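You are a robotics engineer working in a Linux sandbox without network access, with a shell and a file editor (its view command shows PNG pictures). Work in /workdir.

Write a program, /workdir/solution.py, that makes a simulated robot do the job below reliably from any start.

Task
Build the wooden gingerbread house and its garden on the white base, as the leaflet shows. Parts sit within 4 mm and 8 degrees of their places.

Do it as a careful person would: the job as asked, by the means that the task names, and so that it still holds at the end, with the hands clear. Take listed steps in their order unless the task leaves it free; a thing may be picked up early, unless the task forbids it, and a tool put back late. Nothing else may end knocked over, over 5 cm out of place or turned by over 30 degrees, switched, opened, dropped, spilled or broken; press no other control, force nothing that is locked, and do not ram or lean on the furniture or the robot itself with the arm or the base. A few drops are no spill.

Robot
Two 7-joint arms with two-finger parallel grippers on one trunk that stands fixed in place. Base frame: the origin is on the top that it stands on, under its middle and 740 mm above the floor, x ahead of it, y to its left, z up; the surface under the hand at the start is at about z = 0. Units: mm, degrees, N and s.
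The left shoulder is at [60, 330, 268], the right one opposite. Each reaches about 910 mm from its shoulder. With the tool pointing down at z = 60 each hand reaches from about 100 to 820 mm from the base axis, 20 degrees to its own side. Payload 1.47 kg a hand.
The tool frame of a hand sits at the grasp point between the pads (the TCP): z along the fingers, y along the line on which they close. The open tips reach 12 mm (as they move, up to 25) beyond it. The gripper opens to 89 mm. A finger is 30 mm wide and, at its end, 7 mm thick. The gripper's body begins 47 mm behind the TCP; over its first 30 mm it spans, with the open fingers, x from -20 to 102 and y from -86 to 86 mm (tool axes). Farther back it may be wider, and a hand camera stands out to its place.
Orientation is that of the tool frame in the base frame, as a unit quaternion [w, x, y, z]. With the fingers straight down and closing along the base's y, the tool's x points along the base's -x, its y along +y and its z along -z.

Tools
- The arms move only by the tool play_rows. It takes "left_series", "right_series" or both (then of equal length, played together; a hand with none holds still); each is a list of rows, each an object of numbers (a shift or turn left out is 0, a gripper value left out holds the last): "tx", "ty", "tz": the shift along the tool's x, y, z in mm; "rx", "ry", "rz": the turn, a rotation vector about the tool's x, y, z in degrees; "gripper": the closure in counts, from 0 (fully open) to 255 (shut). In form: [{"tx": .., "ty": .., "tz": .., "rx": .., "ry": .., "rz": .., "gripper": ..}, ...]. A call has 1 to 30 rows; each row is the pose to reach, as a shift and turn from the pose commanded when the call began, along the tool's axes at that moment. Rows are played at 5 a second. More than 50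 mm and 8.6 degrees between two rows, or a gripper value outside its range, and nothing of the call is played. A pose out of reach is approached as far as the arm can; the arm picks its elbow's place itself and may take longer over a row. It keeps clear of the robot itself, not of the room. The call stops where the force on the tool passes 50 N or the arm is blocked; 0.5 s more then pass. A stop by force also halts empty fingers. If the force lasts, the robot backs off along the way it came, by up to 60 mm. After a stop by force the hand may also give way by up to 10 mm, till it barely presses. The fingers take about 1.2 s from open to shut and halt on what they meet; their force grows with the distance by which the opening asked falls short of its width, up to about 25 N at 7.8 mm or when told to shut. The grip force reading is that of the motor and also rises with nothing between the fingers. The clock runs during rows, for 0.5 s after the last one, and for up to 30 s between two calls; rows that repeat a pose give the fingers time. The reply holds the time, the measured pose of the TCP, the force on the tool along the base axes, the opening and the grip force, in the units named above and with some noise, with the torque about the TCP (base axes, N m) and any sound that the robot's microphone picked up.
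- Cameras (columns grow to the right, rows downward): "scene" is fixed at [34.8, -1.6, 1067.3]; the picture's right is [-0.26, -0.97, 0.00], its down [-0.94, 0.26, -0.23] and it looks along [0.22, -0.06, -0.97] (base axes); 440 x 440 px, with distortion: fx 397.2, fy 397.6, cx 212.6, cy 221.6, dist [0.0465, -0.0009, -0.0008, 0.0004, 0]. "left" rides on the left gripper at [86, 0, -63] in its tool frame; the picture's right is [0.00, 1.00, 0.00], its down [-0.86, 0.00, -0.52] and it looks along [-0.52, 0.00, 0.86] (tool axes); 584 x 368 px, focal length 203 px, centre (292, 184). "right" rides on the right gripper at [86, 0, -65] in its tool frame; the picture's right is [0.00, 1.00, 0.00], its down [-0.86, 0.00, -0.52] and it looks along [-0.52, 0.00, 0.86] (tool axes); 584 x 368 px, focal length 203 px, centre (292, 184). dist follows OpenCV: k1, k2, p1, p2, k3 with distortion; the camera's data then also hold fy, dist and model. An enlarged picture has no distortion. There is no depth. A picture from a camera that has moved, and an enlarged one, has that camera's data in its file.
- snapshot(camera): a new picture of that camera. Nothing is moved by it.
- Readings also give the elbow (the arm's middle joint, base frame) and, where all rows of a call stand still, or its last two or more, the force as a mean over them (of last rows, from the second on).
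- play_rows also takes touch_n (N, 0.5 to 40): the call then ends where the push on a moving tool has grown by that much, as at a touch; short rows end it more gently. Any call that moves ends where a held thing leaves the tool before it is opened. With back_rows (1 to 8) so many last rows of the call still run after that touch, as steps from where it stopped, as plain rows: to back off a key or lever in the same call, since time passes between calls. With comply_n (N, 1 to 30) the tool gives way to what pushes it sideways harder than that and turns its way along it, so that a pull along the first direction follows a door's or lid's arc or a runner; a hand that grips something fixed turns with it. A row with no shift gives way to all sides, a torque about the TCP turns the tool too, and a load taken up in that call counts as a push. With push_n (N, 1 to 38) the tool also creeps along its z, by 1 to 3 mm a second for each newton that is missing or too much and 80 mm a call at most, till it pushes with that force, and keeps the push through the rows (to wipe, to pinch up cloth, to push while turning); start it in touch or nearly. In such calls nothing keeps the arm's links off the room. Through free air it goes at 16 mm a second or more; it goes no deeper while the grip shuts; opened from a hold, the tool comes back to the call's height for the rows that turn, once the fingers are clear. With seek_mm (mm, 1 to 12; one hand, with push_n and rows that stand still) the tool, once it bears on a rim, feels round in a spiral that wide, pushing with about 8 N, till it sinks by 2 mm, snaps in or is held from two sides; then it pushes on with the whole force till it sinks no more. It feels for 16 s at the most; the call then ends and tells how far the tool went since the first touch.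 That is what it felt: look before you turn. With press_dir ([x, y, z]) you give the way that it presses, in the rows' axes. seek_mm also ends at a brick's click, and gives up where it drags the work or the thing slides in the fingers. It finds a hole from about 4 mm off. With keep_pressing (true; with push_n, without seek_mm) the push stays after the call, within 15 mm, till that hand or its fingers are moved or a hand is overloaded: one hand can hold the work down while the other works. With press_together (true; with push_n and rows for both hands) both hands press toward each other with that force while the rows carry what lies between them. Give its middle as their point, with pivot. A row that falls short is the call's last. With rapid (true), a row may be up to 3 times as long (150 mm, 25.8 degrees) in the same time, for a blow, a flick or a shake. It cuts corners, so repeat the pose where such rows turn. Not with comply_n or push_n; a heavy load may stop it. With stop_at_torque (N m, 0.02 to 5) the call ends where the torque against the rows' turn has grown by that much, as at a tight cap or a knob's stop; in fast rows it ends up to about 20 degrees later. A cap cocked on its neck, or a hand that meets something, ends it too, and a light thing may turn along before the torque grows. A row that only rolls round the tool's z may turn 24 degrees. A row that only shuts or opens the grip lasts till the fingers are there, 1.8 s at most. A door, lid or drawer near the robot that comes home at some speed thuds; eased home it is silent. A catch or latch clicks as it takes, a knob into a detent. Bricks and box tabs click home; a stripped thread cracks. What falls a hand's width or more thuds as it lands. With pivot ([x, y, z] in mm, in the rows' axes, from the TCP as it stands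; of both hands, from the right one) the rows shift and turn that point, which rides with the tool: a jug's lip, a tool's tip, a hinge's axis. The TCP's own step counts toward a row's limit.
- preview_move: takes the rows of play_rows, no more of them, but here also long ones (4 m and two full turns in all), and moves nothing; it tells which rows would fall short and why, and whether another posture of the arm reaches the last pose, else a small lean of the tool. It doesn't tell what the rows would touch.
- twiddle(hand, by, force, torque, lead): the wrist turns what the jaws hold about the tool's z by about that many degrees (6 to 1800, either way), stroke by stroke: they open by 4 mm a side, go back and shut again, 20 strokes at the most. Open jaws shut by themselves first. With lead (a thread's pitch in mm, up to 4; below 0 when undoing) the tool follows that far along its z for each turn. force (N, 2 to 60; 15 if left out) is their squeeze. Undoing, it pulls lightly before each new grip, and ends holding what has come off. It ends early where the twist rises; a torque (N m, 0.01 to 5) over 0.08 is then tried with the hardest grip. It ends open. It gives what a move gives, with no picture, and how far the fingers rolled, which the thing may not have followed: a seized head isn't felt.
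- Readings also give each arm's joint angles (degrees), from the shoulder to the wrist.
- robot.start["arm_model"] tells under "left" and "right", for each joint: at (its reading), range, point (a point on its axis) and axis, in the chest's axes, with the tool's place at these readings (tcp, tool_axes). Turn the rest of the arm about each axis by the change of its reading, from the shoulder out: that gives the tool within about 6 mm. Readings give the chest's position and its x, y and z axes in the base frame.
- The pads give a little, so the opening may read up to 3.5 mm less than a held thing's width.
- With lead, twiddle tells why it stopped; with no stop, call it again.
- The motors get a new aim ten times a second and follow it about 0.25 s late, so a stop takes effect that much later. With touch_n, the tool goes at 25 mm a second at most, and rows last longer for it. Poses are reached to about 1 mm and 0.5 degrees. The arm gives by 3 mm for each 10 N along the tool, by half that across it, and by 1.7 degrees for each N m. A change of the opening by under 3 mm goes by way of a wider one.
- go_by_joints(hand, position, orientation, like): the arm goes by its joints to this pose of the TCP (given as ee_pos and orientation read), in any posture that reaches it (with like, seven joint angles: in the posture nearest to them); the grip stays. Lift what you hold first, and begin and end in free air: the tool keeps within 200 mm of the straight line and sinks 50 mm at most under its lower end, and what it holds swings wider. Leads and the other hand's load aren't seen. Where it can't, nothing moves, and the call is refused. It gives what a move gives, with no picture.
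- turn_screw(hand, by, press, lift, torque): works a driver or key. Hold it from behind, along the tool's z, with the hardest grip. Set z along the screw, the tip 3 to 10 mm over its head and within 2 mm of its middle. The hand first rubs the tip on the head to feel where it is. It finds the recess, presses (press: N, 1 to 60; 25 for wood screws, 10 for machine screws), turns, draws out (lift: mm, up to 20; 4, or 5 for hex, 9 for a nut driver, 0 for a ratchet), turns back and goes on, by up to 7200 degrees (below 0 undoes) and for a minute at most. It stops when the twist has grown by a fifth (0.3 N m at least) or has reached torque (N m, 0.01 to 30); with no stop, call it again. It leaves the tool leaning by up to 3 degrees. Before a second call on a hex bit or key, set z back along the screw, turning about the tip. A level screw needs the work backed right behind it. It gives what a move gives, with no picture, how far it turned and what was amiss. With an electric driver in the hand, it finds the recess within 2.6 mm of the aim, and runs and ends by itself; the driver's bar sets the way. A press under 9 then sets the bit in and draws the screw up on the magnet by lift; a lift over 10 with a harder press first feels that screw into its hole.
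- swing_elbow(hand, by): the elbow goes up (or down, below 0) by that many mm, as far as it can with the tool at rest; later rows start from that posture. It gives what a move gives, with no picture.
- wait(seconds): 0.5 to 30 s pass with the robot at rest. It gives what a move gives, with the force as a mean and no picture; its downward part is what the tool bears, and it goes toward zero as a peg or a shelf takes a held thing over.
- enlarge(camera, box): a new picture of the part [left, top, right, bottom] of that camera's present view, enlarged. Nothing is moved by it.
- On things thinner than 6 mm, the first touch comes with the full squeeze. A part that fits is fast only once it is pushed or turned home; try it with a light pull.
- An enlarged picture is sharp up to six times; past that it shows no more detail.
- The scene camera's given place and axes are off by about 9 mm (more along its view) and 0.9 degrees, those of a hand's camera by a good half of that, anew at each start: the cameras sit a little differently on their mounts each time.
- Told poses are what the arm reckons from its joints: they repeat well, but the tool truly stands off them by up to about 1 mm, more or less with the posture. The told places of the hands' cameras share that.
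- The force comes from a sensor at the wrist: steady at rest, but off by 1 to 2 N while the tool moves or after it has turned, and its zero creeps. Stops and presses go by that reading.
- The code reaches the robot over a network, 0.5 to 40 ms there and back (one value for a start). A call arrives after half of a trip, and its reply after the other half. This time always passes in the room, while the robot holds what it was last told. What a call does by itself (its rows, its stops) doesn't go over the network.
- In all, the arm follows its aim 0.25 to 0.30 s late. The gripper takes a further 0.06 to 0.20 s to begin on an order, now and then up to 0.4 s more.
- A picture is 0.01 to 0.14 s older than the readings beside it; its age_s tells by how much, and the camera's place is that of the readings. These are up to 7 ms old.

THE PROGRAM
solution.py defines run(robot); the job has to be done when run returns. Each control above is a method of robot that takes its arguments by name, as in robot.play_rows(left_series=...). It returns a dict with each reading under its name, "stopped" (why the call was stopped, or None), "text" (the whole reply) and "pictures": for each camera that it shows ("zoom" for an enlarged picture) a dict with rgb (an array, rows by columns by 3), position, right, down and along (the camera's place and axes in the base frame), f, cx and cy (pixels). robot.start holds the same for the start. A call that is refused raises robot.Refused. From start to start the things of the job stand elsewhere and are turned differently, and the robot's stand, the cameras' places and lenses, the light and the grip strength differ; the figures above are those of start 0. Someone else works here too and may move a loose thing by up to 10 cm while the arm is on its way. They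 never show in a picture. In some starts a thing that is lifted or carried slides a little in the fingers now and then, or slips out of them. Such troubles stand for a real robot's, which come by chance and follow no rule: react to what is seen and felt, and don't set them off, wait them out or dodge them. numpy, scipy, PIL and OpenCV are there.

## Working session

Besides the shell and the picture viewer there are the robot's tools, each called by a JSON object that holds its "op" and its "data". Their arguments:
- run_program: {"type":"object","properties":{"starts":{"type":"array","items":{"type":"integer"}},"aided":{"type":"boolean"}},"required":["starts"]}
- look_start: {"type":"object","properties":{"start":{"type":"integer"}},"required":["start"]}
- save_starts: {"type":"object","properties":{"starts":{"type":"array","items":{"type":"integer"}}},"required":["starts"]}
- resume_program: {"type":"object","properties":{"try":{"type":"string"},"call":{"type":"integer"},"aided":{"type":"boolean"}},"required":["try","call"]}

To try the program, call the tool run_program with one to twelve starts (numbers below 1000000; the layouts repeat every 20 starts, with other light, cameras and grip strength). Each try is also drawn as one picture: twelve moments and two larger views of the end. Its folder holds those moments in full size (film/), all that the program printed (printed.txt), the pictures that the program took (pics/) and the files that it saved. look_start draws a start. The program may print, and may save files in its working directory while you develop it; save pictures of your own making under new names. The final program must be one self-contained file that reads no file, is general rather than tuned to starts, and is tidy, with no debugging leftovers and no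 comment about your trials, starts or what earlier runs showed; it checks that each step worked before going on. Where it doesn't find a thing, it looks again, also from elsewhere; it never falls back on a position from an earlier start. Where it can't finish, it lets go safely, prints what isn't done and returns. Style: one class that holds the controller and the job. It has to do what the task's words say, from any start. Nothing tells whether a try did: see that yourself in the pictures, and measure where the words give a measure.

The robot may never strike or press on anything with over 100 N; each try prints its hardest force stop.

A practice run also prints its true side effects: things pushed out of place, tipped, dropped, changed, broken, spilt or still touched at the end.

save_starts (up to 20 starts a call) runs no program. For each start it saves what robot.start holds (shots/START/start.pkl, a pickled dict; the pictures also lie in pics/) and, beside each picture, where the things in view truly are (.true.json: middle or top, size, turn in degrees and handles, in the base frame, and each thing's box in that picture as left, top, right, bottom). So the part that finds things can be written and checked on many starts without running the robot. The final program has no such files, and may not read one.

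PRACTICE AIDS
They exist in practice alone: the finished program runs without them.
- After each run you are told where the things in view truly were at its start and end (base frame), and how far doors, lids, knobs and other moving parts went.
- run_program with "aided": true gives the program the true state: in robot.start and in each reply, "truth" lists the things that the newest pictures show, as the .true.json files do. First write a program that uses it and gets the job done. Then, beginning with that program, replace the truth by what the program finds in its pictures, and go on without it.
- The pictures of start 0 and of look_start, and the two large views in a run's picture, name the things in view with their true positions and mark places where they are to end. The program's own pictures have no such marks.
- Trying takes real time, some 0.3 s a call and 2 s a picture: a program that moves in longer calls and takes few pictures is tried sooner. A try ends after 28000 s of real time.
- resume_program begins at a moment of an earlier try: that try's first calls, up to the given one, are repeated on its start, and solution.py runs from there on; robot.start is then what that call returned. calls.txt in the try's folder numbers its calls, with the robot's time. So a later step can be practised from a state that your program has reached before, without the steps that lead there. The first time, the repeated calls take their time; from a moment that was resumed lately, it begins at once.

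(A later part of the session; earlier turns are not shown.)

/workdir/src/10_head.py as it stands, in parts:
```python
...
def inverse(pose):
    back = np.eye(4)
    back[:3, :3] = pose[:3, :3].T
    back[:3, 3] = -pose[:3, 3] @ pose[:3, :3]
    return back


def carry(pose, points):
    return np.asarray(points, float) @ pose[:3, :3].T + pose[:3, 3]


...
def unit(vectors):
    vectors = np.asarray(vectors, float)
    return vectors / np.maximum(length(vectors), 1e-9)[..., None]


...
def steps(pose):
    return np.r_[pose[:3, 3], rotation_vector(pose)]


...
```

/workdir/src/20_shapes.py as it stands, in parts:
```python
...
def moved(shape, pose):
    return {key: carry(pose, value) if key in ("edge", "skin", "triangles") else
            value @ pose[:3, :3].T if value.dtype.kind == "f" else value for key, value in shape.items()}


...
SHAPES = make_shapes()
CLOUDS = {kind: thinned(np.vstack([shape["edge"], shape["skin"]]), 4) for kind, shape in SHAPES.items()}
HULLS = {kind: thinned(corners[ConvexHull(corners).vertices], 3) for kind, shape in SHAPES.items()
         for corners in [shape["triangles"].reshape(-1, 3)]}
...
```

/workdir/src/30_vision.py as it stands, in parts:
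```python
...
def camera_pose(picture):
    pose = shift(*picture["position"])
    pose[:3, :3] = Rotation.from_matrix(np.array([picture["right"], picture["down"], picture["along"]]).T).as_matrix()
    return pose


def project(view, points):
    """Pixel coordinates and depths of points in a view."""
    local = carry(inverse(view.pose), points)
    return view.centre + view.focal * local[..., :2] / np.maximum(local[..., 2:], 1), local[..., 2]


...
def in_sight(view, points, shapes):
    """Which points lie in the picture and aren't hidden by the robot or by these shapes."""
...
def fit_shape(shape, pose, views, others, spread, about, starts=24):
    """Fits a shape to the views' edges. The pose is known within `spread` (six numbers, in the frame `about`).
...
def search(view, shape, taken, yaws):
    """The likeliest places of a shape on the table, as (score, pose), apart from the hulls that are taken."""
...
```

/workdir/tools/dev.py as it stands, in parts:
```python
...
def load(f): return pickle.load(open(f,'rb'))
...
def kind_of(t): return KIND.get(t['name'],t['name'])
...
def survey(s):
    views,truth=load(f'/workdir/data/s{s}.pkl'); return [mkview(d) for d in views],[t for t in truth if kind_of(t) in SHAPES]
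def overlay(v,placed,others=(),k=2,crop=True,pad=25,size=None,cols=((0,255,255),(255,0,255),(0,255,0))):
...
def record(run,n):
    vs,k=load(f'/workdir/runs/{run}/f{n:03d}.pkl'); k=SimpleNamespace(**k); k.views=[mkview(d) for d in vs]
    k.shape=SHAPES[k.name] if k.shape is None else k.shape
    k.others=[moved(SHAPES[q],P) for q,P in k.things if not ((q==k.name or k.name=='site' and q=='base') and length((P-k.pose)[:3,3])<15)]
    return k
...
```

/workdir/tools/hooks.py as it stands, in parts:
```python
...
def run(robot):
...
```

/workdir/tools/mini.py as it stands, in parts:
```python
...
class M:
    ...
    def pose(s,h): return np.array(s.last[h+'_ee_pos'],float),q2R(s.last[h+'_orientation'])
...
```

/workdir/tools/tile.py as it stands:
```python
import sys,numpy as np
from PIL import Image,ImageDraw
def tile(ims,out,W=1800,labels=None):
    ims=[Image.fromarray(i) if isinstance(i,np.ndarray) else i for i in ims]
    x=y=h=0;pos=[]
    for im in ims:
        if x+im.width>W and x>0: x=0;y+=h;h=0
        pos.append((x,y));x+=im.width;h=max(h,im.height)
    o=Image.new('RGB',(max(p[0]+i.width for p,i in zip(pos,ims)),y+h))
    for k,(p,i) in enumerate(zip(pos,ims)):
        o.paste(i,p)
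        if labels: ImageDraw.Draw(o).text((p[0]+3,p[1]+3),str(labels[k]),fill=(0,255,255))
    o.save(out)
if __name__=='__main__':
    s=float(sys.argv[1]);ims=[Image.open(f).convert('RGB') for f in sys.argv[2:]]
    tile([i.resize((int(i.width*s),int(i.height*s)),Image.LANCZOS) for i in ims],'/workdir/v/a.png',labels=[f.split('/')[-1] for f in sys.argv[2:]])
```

```bash
cd /workdir; for s in 52 55 58; do tail -14 runs/024_start$s/log.txt | grep -E "=====|grasp|held|slip at" | grep -v left.the | cut -c1-130; tail -5 runs/024_start$s/calls.txt | tr '\n' ';'; echo; done
python3 - <<'E'
import glob,re
for d in sorted(glob.glob('/workdir/runs/02[34]_*')):
    L=[l for l in open(d+'/log.txt') if ' held ' in l and '#' in l]; out=[]
    for a,b in zip(L[::2],L[1::2]):
        sa,sb=[float(re.search(r' ([\d.]+)\(',x)[1]) for x in (a,b)]; v=list(map(float,re.search(r'\[(.*)\]',b)[1].split()))
        if sb>sa+.04 or sb<.5: out.append('%s:%s %.2f x%.1f z%.1f r%.1f'%(b.split()[0],b.split()[4][:4],sb,v[0],v[2],v[4]))
    print(d[-7:],len(L)//2,' | '.join(out))
E
```

```text
221 298s ===== roof panel left 43.92 [-0.00 0.00 34.00 173.87 46.59 0.00]
234 323s grasp [0.17 -0.01 0.64 -0.15 0.02 -0.35] F[-0.2, -0.2, 0.3] M[0.04, -0.01, 0.0] w19.2
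238 327s #56 held roof panel 0.88(0.88 0.80) n431 [0.11 0.42 0.19 0.01 0.01 -0.13]
238 327s #57 held roof panel 0.88(0.88 0.80) n431 [0.11 0.41 0.21 0.01 0.00 -0.14]
240 330s NOTE slip at [7.31 8.32 105.89]
236 325.6 s play_rows;237 326.6 s wait;238 326.7 s enlarge;239 328.5 s go_by_joints;240 329.5 s go_by_joints;
187 246s ===== door right 189.30 [-0.00 17.95 51.22 116.40 116.40 -20.53]
200 266s grasp [-0.43 -0.68 -0.56 0.19 -0.06 0.10] F[-0.2, 0.2, 0.2] M[-0.05, -0.02, -0.02] w34.0
204 270s #47 held door 0.74(0.74 0.86) n115 [-0.32 -0.85 -0.30 0.02 0.09 -0.03]
204 270s #48 held door 0.73(0.73 0.86) n115 [-0.49 -0.85 -0.21 0.03 0.38 -0.04]
205 273s NOTE slip at [-2.01 50.58 502.71]
201 267.6 s play_rows;202 268.5 s play_rows;203 269.5 s wait;204 269.5 s enlarge;205 272.8 s go_by_joints;
86 123s ===== side wall right 86.84 [-3.46 0.00 86.93 178.46 -0.00 23.49]
97 139s grasp [0.32 0.09 0.11 -0.04 0.04 0.13] F[0.1, 0.0, 0.2] M[0.02, -0.04, -0.01] w8.0
101 142s #20 held side wall 0.27(0.27 0.86) n84 [-0.07 -0.04 -0.02 -0.01 0.01 -0.00]
101 142s #21 held side wall 0.39(0.41 0.71) n91 [7.43 -0.01 5.22 0.02 2.17 0.02]
102 144s NOTE slip at [-1.20 11.96 41.14]
98 140.5 s play_rows;99 141.4 s play_rows;100 142.4 s wait;101 142.4 s enlarge;102 143.7 s go_by_joints;
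start20 5 77:side 0.90 x0.5 z3.8 r0.1 | 111:side 0.90 x0.5 z5.5 r0.1
start24 8 
start25 8 75:side 0.84 x0.2 z-0.2 r0.2
start26 14 271:roof 0.84 x-0.0 z4.3 r-0.1
start33 1 69:side 0.37 x-0.0 z2.1 r5.7
start36 8 
start41 30 101:side 0.84 x-0.1 z-0.1 r0.2 | 133:gabl 0.84 x-0.2 z0.7 r0.3 | 361:tree 0.65 x-1.1 z5.0 r-2.9 | 553:tree 0.81 x-0.6 z0.4 r-0.4 | 584:cand 0.28 x1.6 z-1.4 r-0.6 | 618:cand 0.74 x2.4 z-1.7 r-0.4
start44 28 74:side 0.82 x0.2 z-0.2 r0.2 | 235:roof 0.47 x-0.3 z0.1 r-0.0 | 366:tree 0.49 x-0.6 z0.2 r-0.1 | 410:tree 0.70 x-0.9 z1.1 r0.4 | 442:cand 0.36 x-0.3 z0.7 r0.4 | 473:cand 0.60 x-0.9 z1.7 r0.8 | 478:cand 0.46 x-0.1 z0.1 r0.1
start45 13 106:side 0.82 x0.1 z-0.2 r0.1
start47 14 103:side 0.73 x-1.8 z2.3 r-0.7 | 109:side 0.84 x1.4 z-1.0 r0.4 | 243:roof 0.43 x-0.0 z-0.3 r-0.4
start48 11 
start49 18 139:gabl 0.86 x-0.2 z4.7 r0.1 | 205:roof 0.88 x-0.1 z5.1 r-0.1 | 295:chim 1.00 x-4.5 z1.2 r-10.0
start52 11 174:gabl 0.82 x0.0 z6.4 r0.5
start54 0 
start55 9 
start56 10 134:gabl 0.79 x-0.1 z8.8 r-0.0 | 173:gabl 0.79 x0.3 z4.9 r0.4
start58 3 101:side 0.39 x7.4 z5.2 r2.2
start59 28 173:gabl 0.79 x-0.0 z0.0 r0.0 | 345:chim 0.76 x-0.2 z-1.0 r-0.8 | 471:cand 0.38 x0.3 z-0.2 r0.5 | 502:cand 0.27 x0.2 z-0.3 r-0.1 | 535:figu 0.75 x-3.3 z2.1 r1.2 | 542:figu 0.72 x2.4 z-1.5 r-1.5
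```

```bash
cd /workdir
sed -n '/346 .*=====/,/^385 /p' runs/024_start41/log.txt | grep -v settle | cut -c1-125 | head -20;  sed -n '/350 .*=====/,/^394 /p' runs/024_start44/log.txt | grep -v settle| cut -c1-125 | head -22
```

```text
346 464s ===== tree base left 19.46 [0.00 0.00 67.38 180.00 0.00 0.00]
350 469s #90 look tree base 0.63(0.63 0.91) n128 [-0.39 -0.30 -0.34 0.23 0.04 -0.04]
353 472s #91 look tree base 0.70(0.70 0.88) n126 [-0.19 -0.01 -0.52 0.22 -0.00 -0.67]
357 480s grasp [-0.07 -0.04 0.53 0.03 0.04 -0.09] F[0.0, -0.1, 0.0] M[0.02, 0.0, 0.01] w8.0
361 483s #92 held tree base 0.51(0.53 0.73) n69 [-0.20 0.10 0.05 -0.02 -0.03 -0.02]
361 483s #93 held tree base 0.65(0.65 0.86) n67 [-1.13 -0.20 5.01 0.30 -2.94 0.06]
367 491s #94 held tree base 0.76(0.76 0.88) n106 [-0.02 -0.05 -0.07 0.23 0.07 0.19]
367 491s #95 held tree base 0.75(0.75 0.87) n107 [-0.76 0.06 -2.80 0.30 4.34 0.59]
368 491s #96 site site 0.79(0.79 0.89) n428 [-0.11 -0.45 -0.46 0.31 -0.11 0.07]
368 491s save hover
372 496s lower [-0.41 0.14 6.60 0.01 0.32 -0.05] F[-0.1, 0.9, 0.4] M[0.0, 0.03, -0.01] w8.0
373 498s lower [0.04 0.24 6.50 0.01 0.21 -0.05] F[-0.2, 0.4, 0.7] M[0.06, -0.01, 0.0] w8.0
378 504s lower [1.61 0.05 6.80 0.01 -0.25 -0.05] F[0.0, 1.0, 0.5] M[-0.02, 0.04, -0.02] w8.0
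379 505s lower [1.81 0.05 6.80 0.01 -0.25 -0.05] F[-0.3, 0.5, 0.8] M[0.05, 0.0, -0.01] w8.0
384 511s lower [-1.37 0.53 6.30 0.01 0.21 -0.05] F[0.1, 0.6, 0.6] M[0.02, -0.01, -0.01] w8.0
385 512s lower [-1.36 0.43 5.50 0.01 0.21 -0.05] F[-0.3, 0.6, 0.6] M[0.02, -0.01, -0.01] w8.0
350 462s ===== tree base left 14.68 [0.00 0.00 67.38 180.00 0.00 0.00]
355 468s #90 look tree base 0.68(0.68 0.86) n84 [-0.50 -0.45 -0.14 -0.12 -0.00 -0.17]
358 470s #91 look tree base 0.68(0.68 0.88) n80 [-0.23 0.17 -0.63 -0.03 0.03 0.05]
362 478s grasp [0.03 -0.30 -0.29 0.07 -0.05 0.24] F[-0.1, 0.3, -0.1] M[-0.04, -0.02, 0.02] w8.1
366 481s #92 held tree base 0.48(0.53 0.68) n54 [-0.37 -0.20 0.02 0.02 -0.13 -0.03]
366 481s #93 held tree base 0.49(0.54 0.68) n54 [-0.59 -0.20 0.24 0.05 -0.10 -0.05]
371 486s #94 held tree base 0.83(0.83 0.82) n78 [0.02 0.02 -0.04 -0.02 0.03 0.01]
371 486s #95 held tree base 0.81(0.81 0.82) n78 [0.06 0.01 -0.10 -0.03 0.00 0.01]
372 486s #96 site site 0.80(0.80 0.86) n438 [-0.48 -1.74 0.26 0.17 -0.17 -0.34]
372 486s save hover
376 491s lower [-0.26 0.19 10.00 -0.07 -0.12 -0.11] F[-0.2, -0.3, 0.5] M[0.04, 0.03, -0.01] w8.1
377 492s lower [-0.36 0.09 9.90 -0.07 -0.12 -0.11] F[-0.4, 0.3, 0.5] M[-0.03, 0.0, 0.01] w8.1
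382 498s lower [1.44 -0.08 10.90 0.05 -0.13 0.01] F[0.1, 0.0, 0.8] M[0.01, 0.06, 0.0] w8.1
383 499s lower [1.44 -0.08 10.90 0.05 -0.13 0.01] F[-0.1, -0.1, 0.2] M[0.0, 0.0, 0.0] w8.1
388 507s lower [-1.27 0.19 -1.10 -0.07 -0.12 0.01] F[0.1, -0.1, 0.6] M[0.01, 0.01, 0.01] w8.1
393 512s #97 site site 0.72(0.72 0.79) n497 [0.09 0.52 -0.69 -0.45 0.13 0.03]
394 512s #98 look tree base 0.91(0.91 0.98) n82 [-1.03 -0.54 -0.37 0.46 0.09 0.07]
```

```bash
cd /workdir; cat > tools/show.py <<'E'
exec(open('/workdir/tools/dev.py').read())
# show.py size run n n [run n ..]  (n or n:k for view k)
size=int(sys.argv[1]); ims=[]; lab=[]
for a in sys.argv[2:]:
    if 'start' in a: run=a; continue
    n=int(a.split(':')[0]); k=record(run,n)
    for v in ([k.views[int(a.split(':')[1])]] if ':' in a else k.views[-2:]): ims.append(overlay(v,[moved(k.shape,k.pose)],k.others,size=size,crop=False)); lab.append(f'{run[-2:]} {n} {k.tag} {k.name}')
tile(ims,'/workdir/v/a.png',labels=lab)
E
grep -E "cand" runs/024_start44/log.txt | cut -c1-100 | head -9; python3 tools/show.py 640 024_start41 93 94:0 024_start44 92 94:0 109 110 112
```

```text
53 54s candy post 0.43 [440.57 -74.99 0.69]
53 54s candy post 0.38 [482.43 -93.90 0.09]
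426 554s ===== candy post left 42.71 [4.03 0.00 63.54 178.46 0.00 -23.49]
431 569s #108 look candy post 0.53(0.54 0.78) n170 [1.52 -0.59 0.81 4.38 1.04 0.01]
434 571s #109 look candy post 0.54(0.57 0.72) n176 [0.62 -0.13 0.06 -0.11 0.30 -0.01]
442 581s #110 held candy post 0.36(0.50 0.41) n186 [0.18 0.21 0.33 0.09 -0.04 -0.02]
442 581s #111 held candy post 0.36(0.51 0.41) n186 [-0.26 0.22 0.69 0.11 0.38 -0.03]
447 587s #112 held candy post 0.52(0.57 0.69) n260 [-0.10 0.01 -0.10 0.15 0.29 -0.04]
447 587s #113 held candy post 0.54(0.59 0.69) n260 [-1.04 0.03 0.81 0.20 1.09 -0.05]
```

View /workdir/v/a.png

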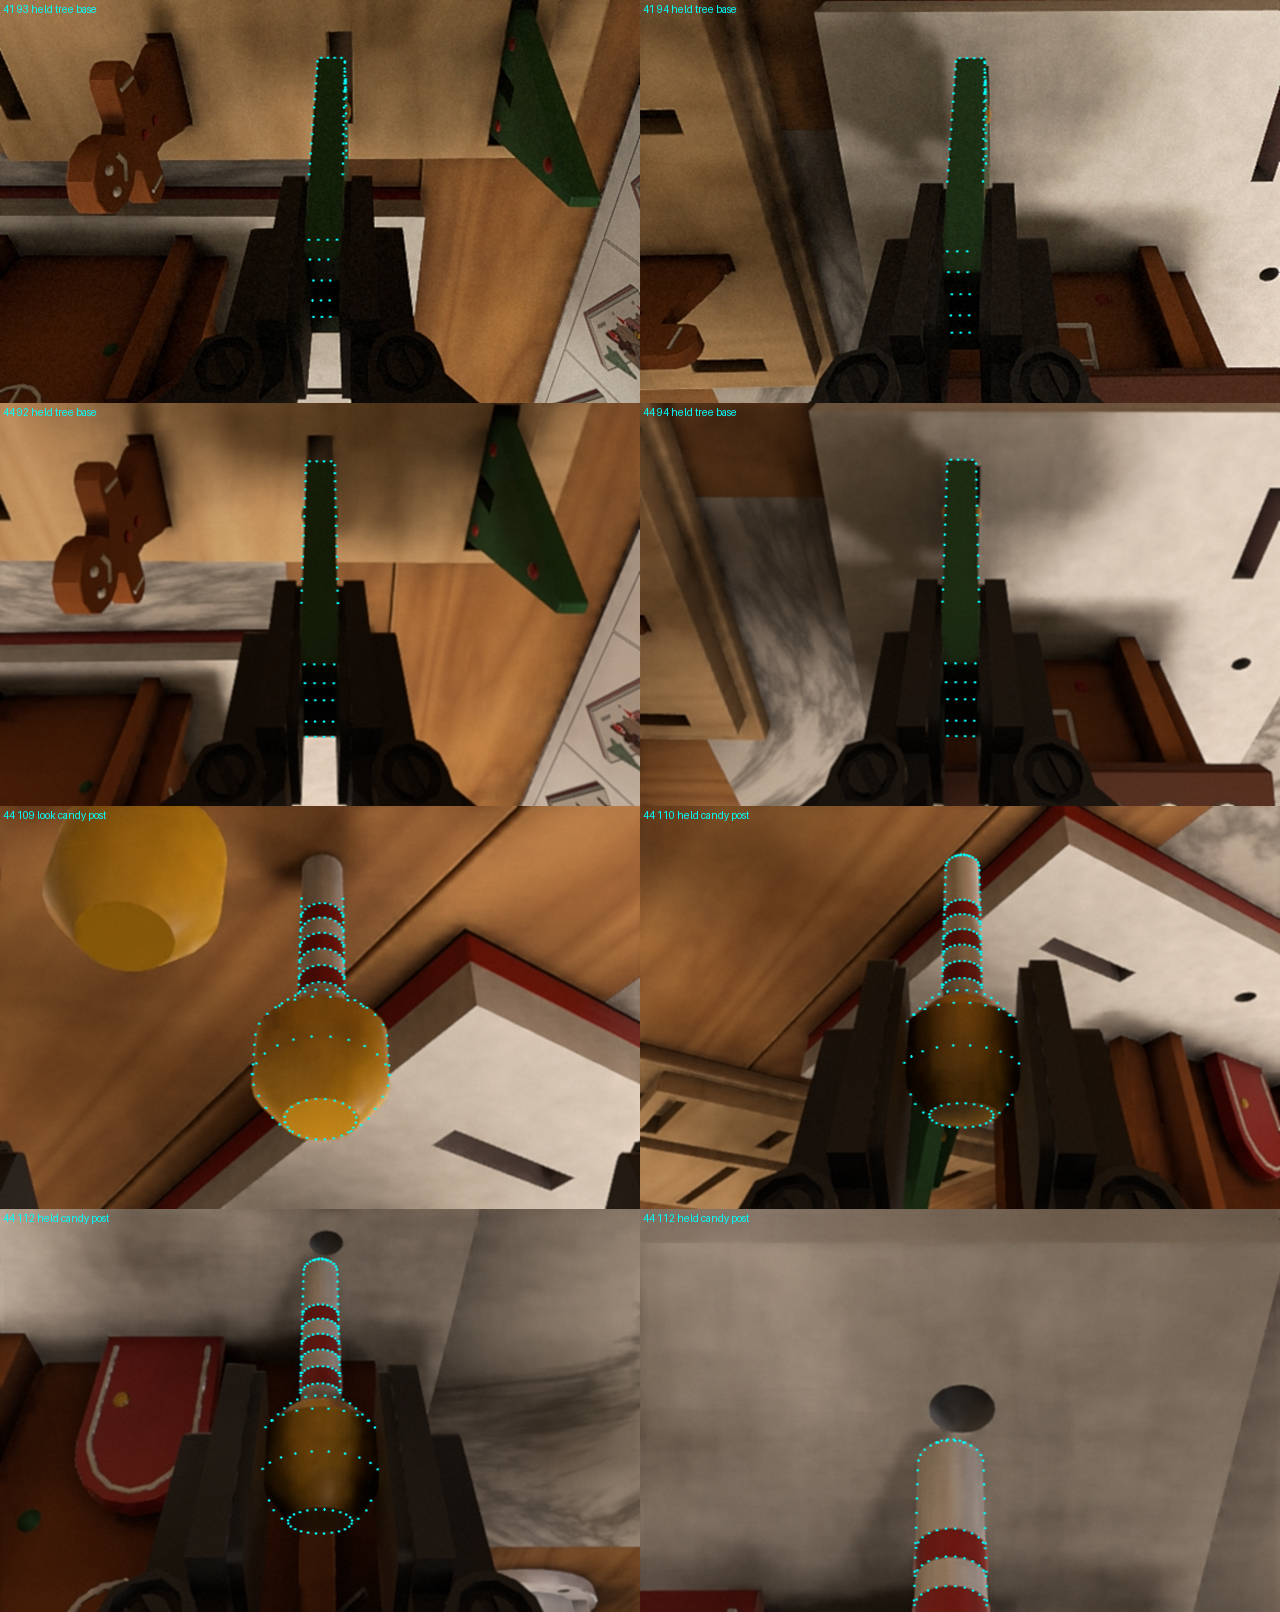

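```bash
cd /workdir; cat > tools/faceon.py <<'E'
exec(open('/workdir/tools/dev.py').read())
import os
ims=[];lab=[]
for kind in sys.argv[1:]:
  c=[]
  for run in ('024_start44','024_start59'):
    for n in range(9,135):
        if not os.path.exists(f'runs/{run}/f{n:03d}.pkl'): continue
        vs,k=load(f'runs/{run}/f{n:03d}.pkl'); P=[p for q,p in k['things'] if q==kind][0]
        for i,d in enumerate(vs):
            v=SimpleNamespace(**d); pl,dep=project(v,carry(P,HULLS[kind]))
            if (dep>25).all() and (pl>0).all() and (pl<v.size).all():
                c.append((cv2.contourArea(cv2.convexHull(pl.astype(np.float32)))*abs(unit(v.pose[:3,3]-P[:3,3])@P[:3,1]),run,n,i))
  c.sort(reverse=True); got=0; last=0
  for a,run,n,i in c:
    if abs(a-last)<50: continue
    last=a; k=record(run,n); v=k.views[i]; P=[p for q,p in k.things if q==kind][0]; oth=[moved(SHAPES[q],p) for q,p in k.things if q!=kind]
    if in_sight(v,carry(P,CLOUDS[kind]),oth).mean()<.7: continue
    f=fit_shape(SHAPES[kind],P,[v],oth,(2,2,.5,.5,.2,1),P); print(kind,run,n,f.score,steps(inverse(P)@f.pose))
    ims.append(overlay(SimpleNamespace(**dict(vars(v),raw=(255*(v.raw/255.)**.6).astype(np.uint8))),[moved(SHAPES[kind],f.pose)],oth,size=420,pad=10)); lab.append(kind); got+=1
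    if got==3: break
tile(ims,'/workdir/v/a.png',labels=lab)
E
cat tools/tile.py; python3 tools/faceon.py "tree base" "tree top" figure
```

```text
import sys,numpy as np
from PIL import Image,ImageDraw
def tile(ims,out,W=1800,labels=None):
    ims=[Image.fromarray(i) if isinstance(i,np.ndarray) else i for i in ims]
    x=y=h=0;pos=[]
    for im in ims:
        if x+im.width>W and x>0: x=0;y+=h;h=0
        pos.append((x,y));x+=im.width;h=max(h,im.height)
    o=Image.new('RGB',(max(p[0]+i.width for p,i in zip(pos,ims)),y+h))
    for k,(p,i) in enumerate(zip(pos,ims)):
        o.paste(i,p)
        if labels: ImageDraw.Draw(o).text((p[0]+3,p[1]+3),str(labels[k]),fill=(0,255,255))
    o.save(out)
if __name__=='__main__':
    s=float(sys.argv[1]);ims=[Image.open(f).convert('RGB') for f in sys.argv[2:]]
    tile([i.resize((int(i.width*s),int(i.height*s)),Image.LANCZOS) for i in ims],'/workdir/v/a.png',labels=[f.split('/')[-1] for f in sys.argv[2:]])
tree base 024_start44 107 0.5466089192631288 [-0.13 -0.09  0.   -0.25 -0.03  0.31]
tree base 024_start59 108 0.689937176633435 [-0.08  0.18 -0.08 -0.04 -0.04 -0.47]
tree base 024_start44 106 0.5724270577149143 [-0.42 -0.02  0.05 -0.23 -0.03 -0.05]
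tree top 024_start44 133 0.8016777953121725 [ 0.9  -0.11 -0.1  -0.02  0.02  0.66]
tree top 024_start59 134 0.7778432827719021 [-0.32 -0.49 -0.16  0.05 -0.01  0.24]
tree top 024_start44 24 0.5057812119352123 [-1.1  -1.57 -0.11  0.11 -0.01 -0.41]
figure 024_start44 93 0.5501069837638709 [-0.18  0.32 -0.26 -0.04  0.   -0.89]
figure 024_start59 94 0.6224412600580759 [-1.09 -0.79 -0.3   0.01 -0.03 -0.75]
figure 024_start59 39 0.7736175034051923 [ 0.25  0.61 -0.07 -0.08 -0.   -0.61]
```

View /workdir/v/a.png

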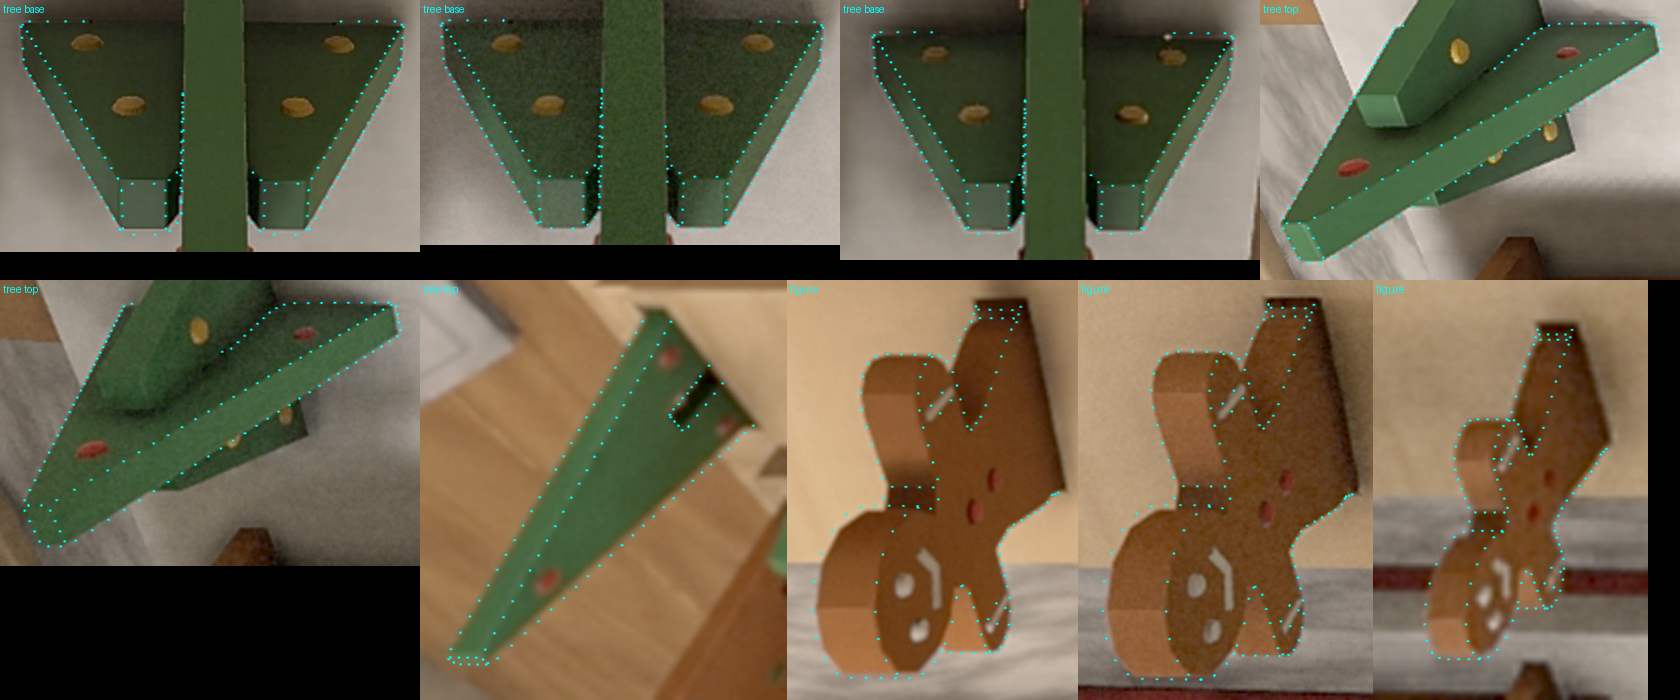

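```bash
cd /workdir; sed -n '/280 .*=====/,/^320 /p' runs/024_start49/log.txt | grep -v settle | cut -c1-105 | head -11;  sed -n '/601 .*=====/,/^640 /p' runs/024_start41/log.txt | grep -v settle| cut -c1-105 | head -12; sed -n '/287 .*===== chim/,$p' runs/024_start47/log.txt | grep -v settle| cut -c1-125 | head -4; grep -E "^5. .* (chim|ridge|candy|roof)" runs/024_start47/log.txt
```

```text
280 364s ===== chimney right 243.93 [22.75 0.00 25.21 155.88 0.00 -90.00]
284 372s #72 look chimney 0.95(0.95 0.92) n54 [-1.87 1.69 0.03 1.26 0.66 0.41]
287 374s #73 look chimney 0.99(0.99 0.91) n103 [-1.40 -0.32 0.87 0.05 1.00 -0.02]
291 381s grasp [0.06 0.28 0.17 -0.08 0.00 -0.29] F[0.0, 0.0, 0.3] M[0.03, 0.01, -0.01] w22.0
295 385s #74 held chimney 0.64(0.64 0.91) n59 [-0.22 -0.08 -0.48 0.01 -0.07 -0.02]
295 385s #75 held chimney 1.00(1.00 0.88) n61 [-4.47 0.00 1.18 0.03 -10.04 -0.05]
302 396s #76 held chimney 0.81(0.92 0.65) n112 [0.73 0.00 -0.18 0.02 0.17 -0.01]
302 396s #77 held chimney 0.78(0.89 0.62) n114 [-0.43 -0.00 0.79 0.02 1.69 -0.01]
303 396s #78 site site 0.79(0.79 0.99) n353 [-0.03 -0.12 0.05 0.13 0.03 0.09]
303 396s save hover
307 401s lower [-0.49 0.31 18.57 -0.21 0.08 -0.19] F[0.3, 0.0, 1.2] M[-0.02, -0.01, -0.01] w22.0
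601 813s ===== candy post right 247.07 [-23.38 0.00 48.14 155.88 -0.00 90.00]
607 852s #123 look candy post 0.59(0.61 0.76) n150 [-1.09 -0.08 0.63 -0.44 -0.47 0.06]
610 854s #124 look candy post 0.52(0.56 0.71) n133 [0.37 -0.17 -0.04 0.06 0.16 0.03]
614 861s grasp [-0.05 0.32 0.23 -0.01 0.06 -0.13] F[0.0, 0.4, 0.3] M[-0.03, 0.0, 0.0] w21.6
618 865s #125 held candy post 0.64(0.64 0.89) n94 [0.34 0.37 0.16 -0.06 -0.26 -0.10]
618 865s #126 held candy post 0.74(0.74 0.85) n97 [2.39 0.36 -1.71 -0.11 -0.42 -0.19]
624 872s #127 held candy post 0.70(0.70 0.83) n164 [-0.10 0.06 0.10 0.04 -0.04 0.08]
624 872s #128 held candy post 0.70(0.70 0.84) n164 [-0.36 0.02 0.44 0.03 -0.12 0.05]
625 872s #129 site site 0.76(0.76 0.95) n279 [-0.06 0.48 0.53 0.20 -0.08 -0.09]
625 872s save hover
629 878s lower [-0.37 -0.02 3.64 0.06 -0.17 0.13] F[-0.1, -0.5, 0.3] M[0.1, 0.0, -0.06] w21.6
630 879s lower [-0.54 0.08 3.64 0.06 -0.17 0.13] F[-0.1, -0.4, 0.8] M[0.03, 0.03, 0.01] w21.6
287 391s ===== chimney right 194.00 [21.80 0.00 32.75 173.87 0.00 -46.59]
291 404s #72 look chimney 0.91(0.91 1.00) n74 [-2.62 1.43 -2.30 0.00 1.11 -0.58]
294 406s #73 look chimney 0.00(0.01 0.00) n74 [-0.09 0.01 0.16 -0.02 0.00 -0.01]
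298 413s grasp [-0.24 -0.18 0.41 0.03 0.30 0.21] F[0.0, 0.0, -0.2] M[0.03, 0.02, 0.0] w0.0
54 57s roof panel 0.50 [234.85 -242.94 19.81]
54 57s roof panel 0.47 [374.56 -241.88 18.88]
54 57s ridge 0.63 [430.33 -440.36 7.17]
54 57s candy post 0.25 [258.12 -395.77 10.91]
54 57s candy post 0.23 [155.48 -474.38 2.15]
54 57s chimney 0.29 [253.14 -457.65 12.83]
```

```bash
cd /workdir; sed -n '/^630 /,$p' runs/024_start41/log.txt | grep -v settle| cut -c1-105 | awk 'NR<6 || /held/' | head -12; python3 tools/show.py 560 024_start41 127:0 131:0 134:0 024_start49 73 75 76:0
```

```text
630 879s lower [-0.54 0.08 3.64 0.06 -0.17 0.13] F[-0.1, -0.4, 0.8] M[0.03, 0.03, 0.01] w21.6
635 886s lower [-0.87 0.43 3.72 0.22 -0.37 0.27] F[-0.2, -0.2, 1.1] M[0.0, -0.01, -0.02] w21.6
636 887s lower [-1.23 0.11 3.69 -0.11 0.21 0.28] F[0.0, 0.0, 0.2] M[0.01, 0.0, -0.02] w21.6
641 892s lower [-1.14 0.68 13.46 -0.30 -0.22 -0.26] F[0.5, 0.0, -0.3] M[-0.03, -0.06, -0.04] w21.6
646 897s lower [-0.04 -0.61 13.86 0.37 0.01 0.19] F[0.2, -0.5, 0.2] M[-0.03, 0.0, 0.0] w21.6
674 928s #130 held candy post 0.72(0.72 0.84) n164 [-0.04 0.01 0.06 -0.04 0.13 -0.06]
674 928s #131 held candy post 0.71(0.71 0.85) n164 [-0.14 -0.01 0.17 -0.04 0.12 -0.08]
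726 979s #133 held candy post 0.68(0.68 0.83) n168 [0.05 0.05 -0.08 -0.06 -0.41 -0.10]
726 979s #134 held candy post 0.69(0.69 0.84) n168 [-0.03 -0.00 0.08 -0.09 -0.52 -0.16]
```

View /workdir/v/a.png

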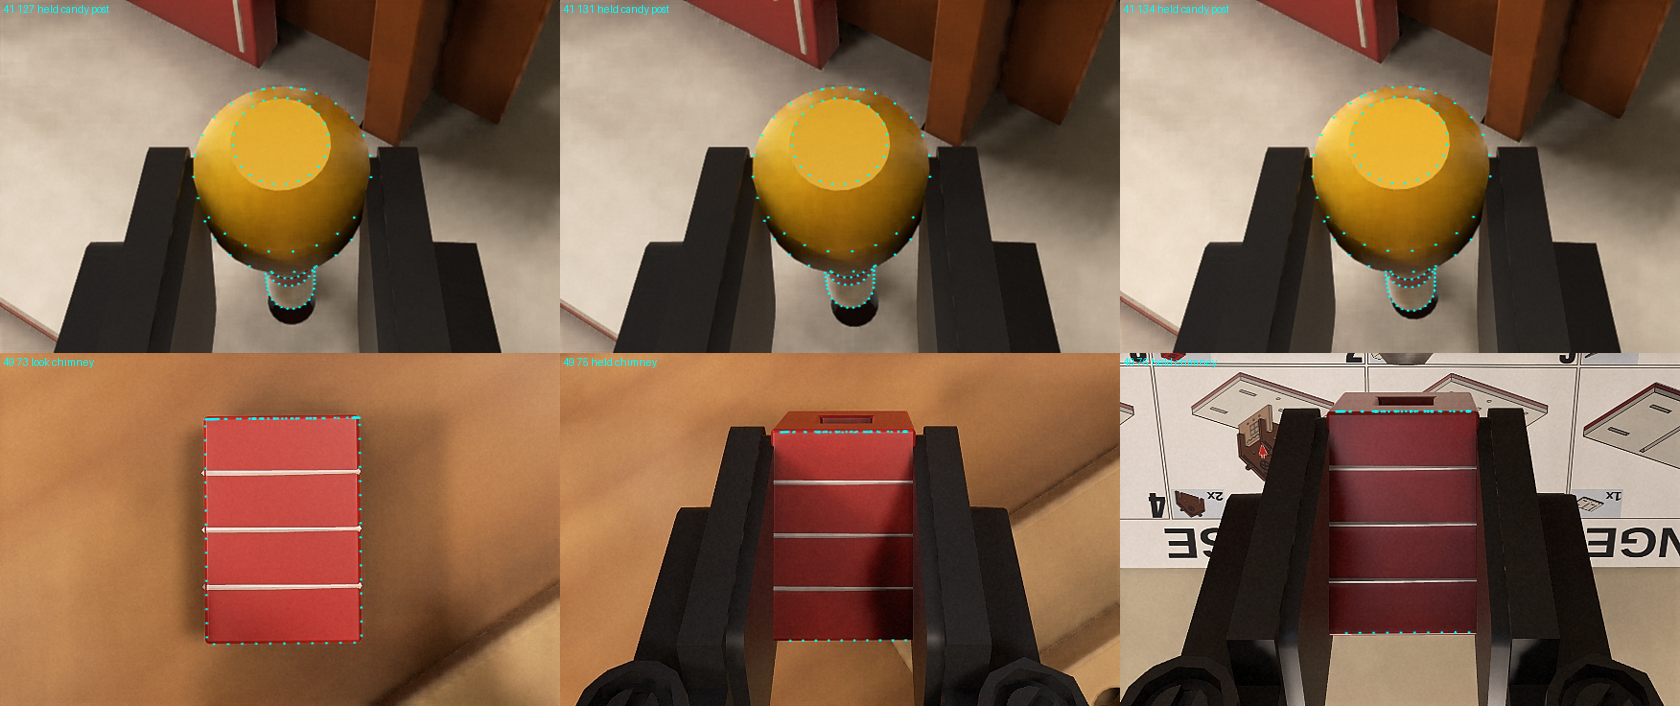

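```bash
cd /workdir; cat > /tmp/t.py <<'E'
exec(open('/workdir/tools/dev.py').read())
ims=[]
for s in range(20):
    p=load(f'shots/{s}/start.pkl')['pictures']['scene']
    v=SimpleNamespace(pose=camera_pose(p),focal=p['f'],centre=np.array([p['cx'],p['cy']]))
    views,truth=survey(s); w=[x for x in views if x.hand=='right' and x.whole and x.pose[1,3]<-300][0]
    X,Y=np.mgrid[700:-50:-3.,0:-1050:-3.]; pl=project(w,np.dstack([X,Y,0*X]))[0]
    im=cv2.remap(w.raw,pl.astype(np.float32),None,cv2.INTER_LINEAR)
    for y in (-400,-600,-800): im[::4,int(-y/3)]=(0,255,255)
    ims.append(im)
print(w.pose[:3,3])
tile(ims,'v/a.png',labels=list(range(20)))
import collections
c=collections.Counter()
for s in range(20):
    for t in load(f'data/truth{s}.pkl'):
        if kind_of(t) not in SHAPES: print(s,t['name'],t.get('centre'),t.get('size'))
E
python3 /tmp/t.py
```

```text
[ 485.3 -399.6  423.9]
9 napkin [345.0, -479.0, 21.0] None
14 napkin [345.0, -379.0, 21.0] None
16 napkin [295.0, -529.0, 21.0] None
```

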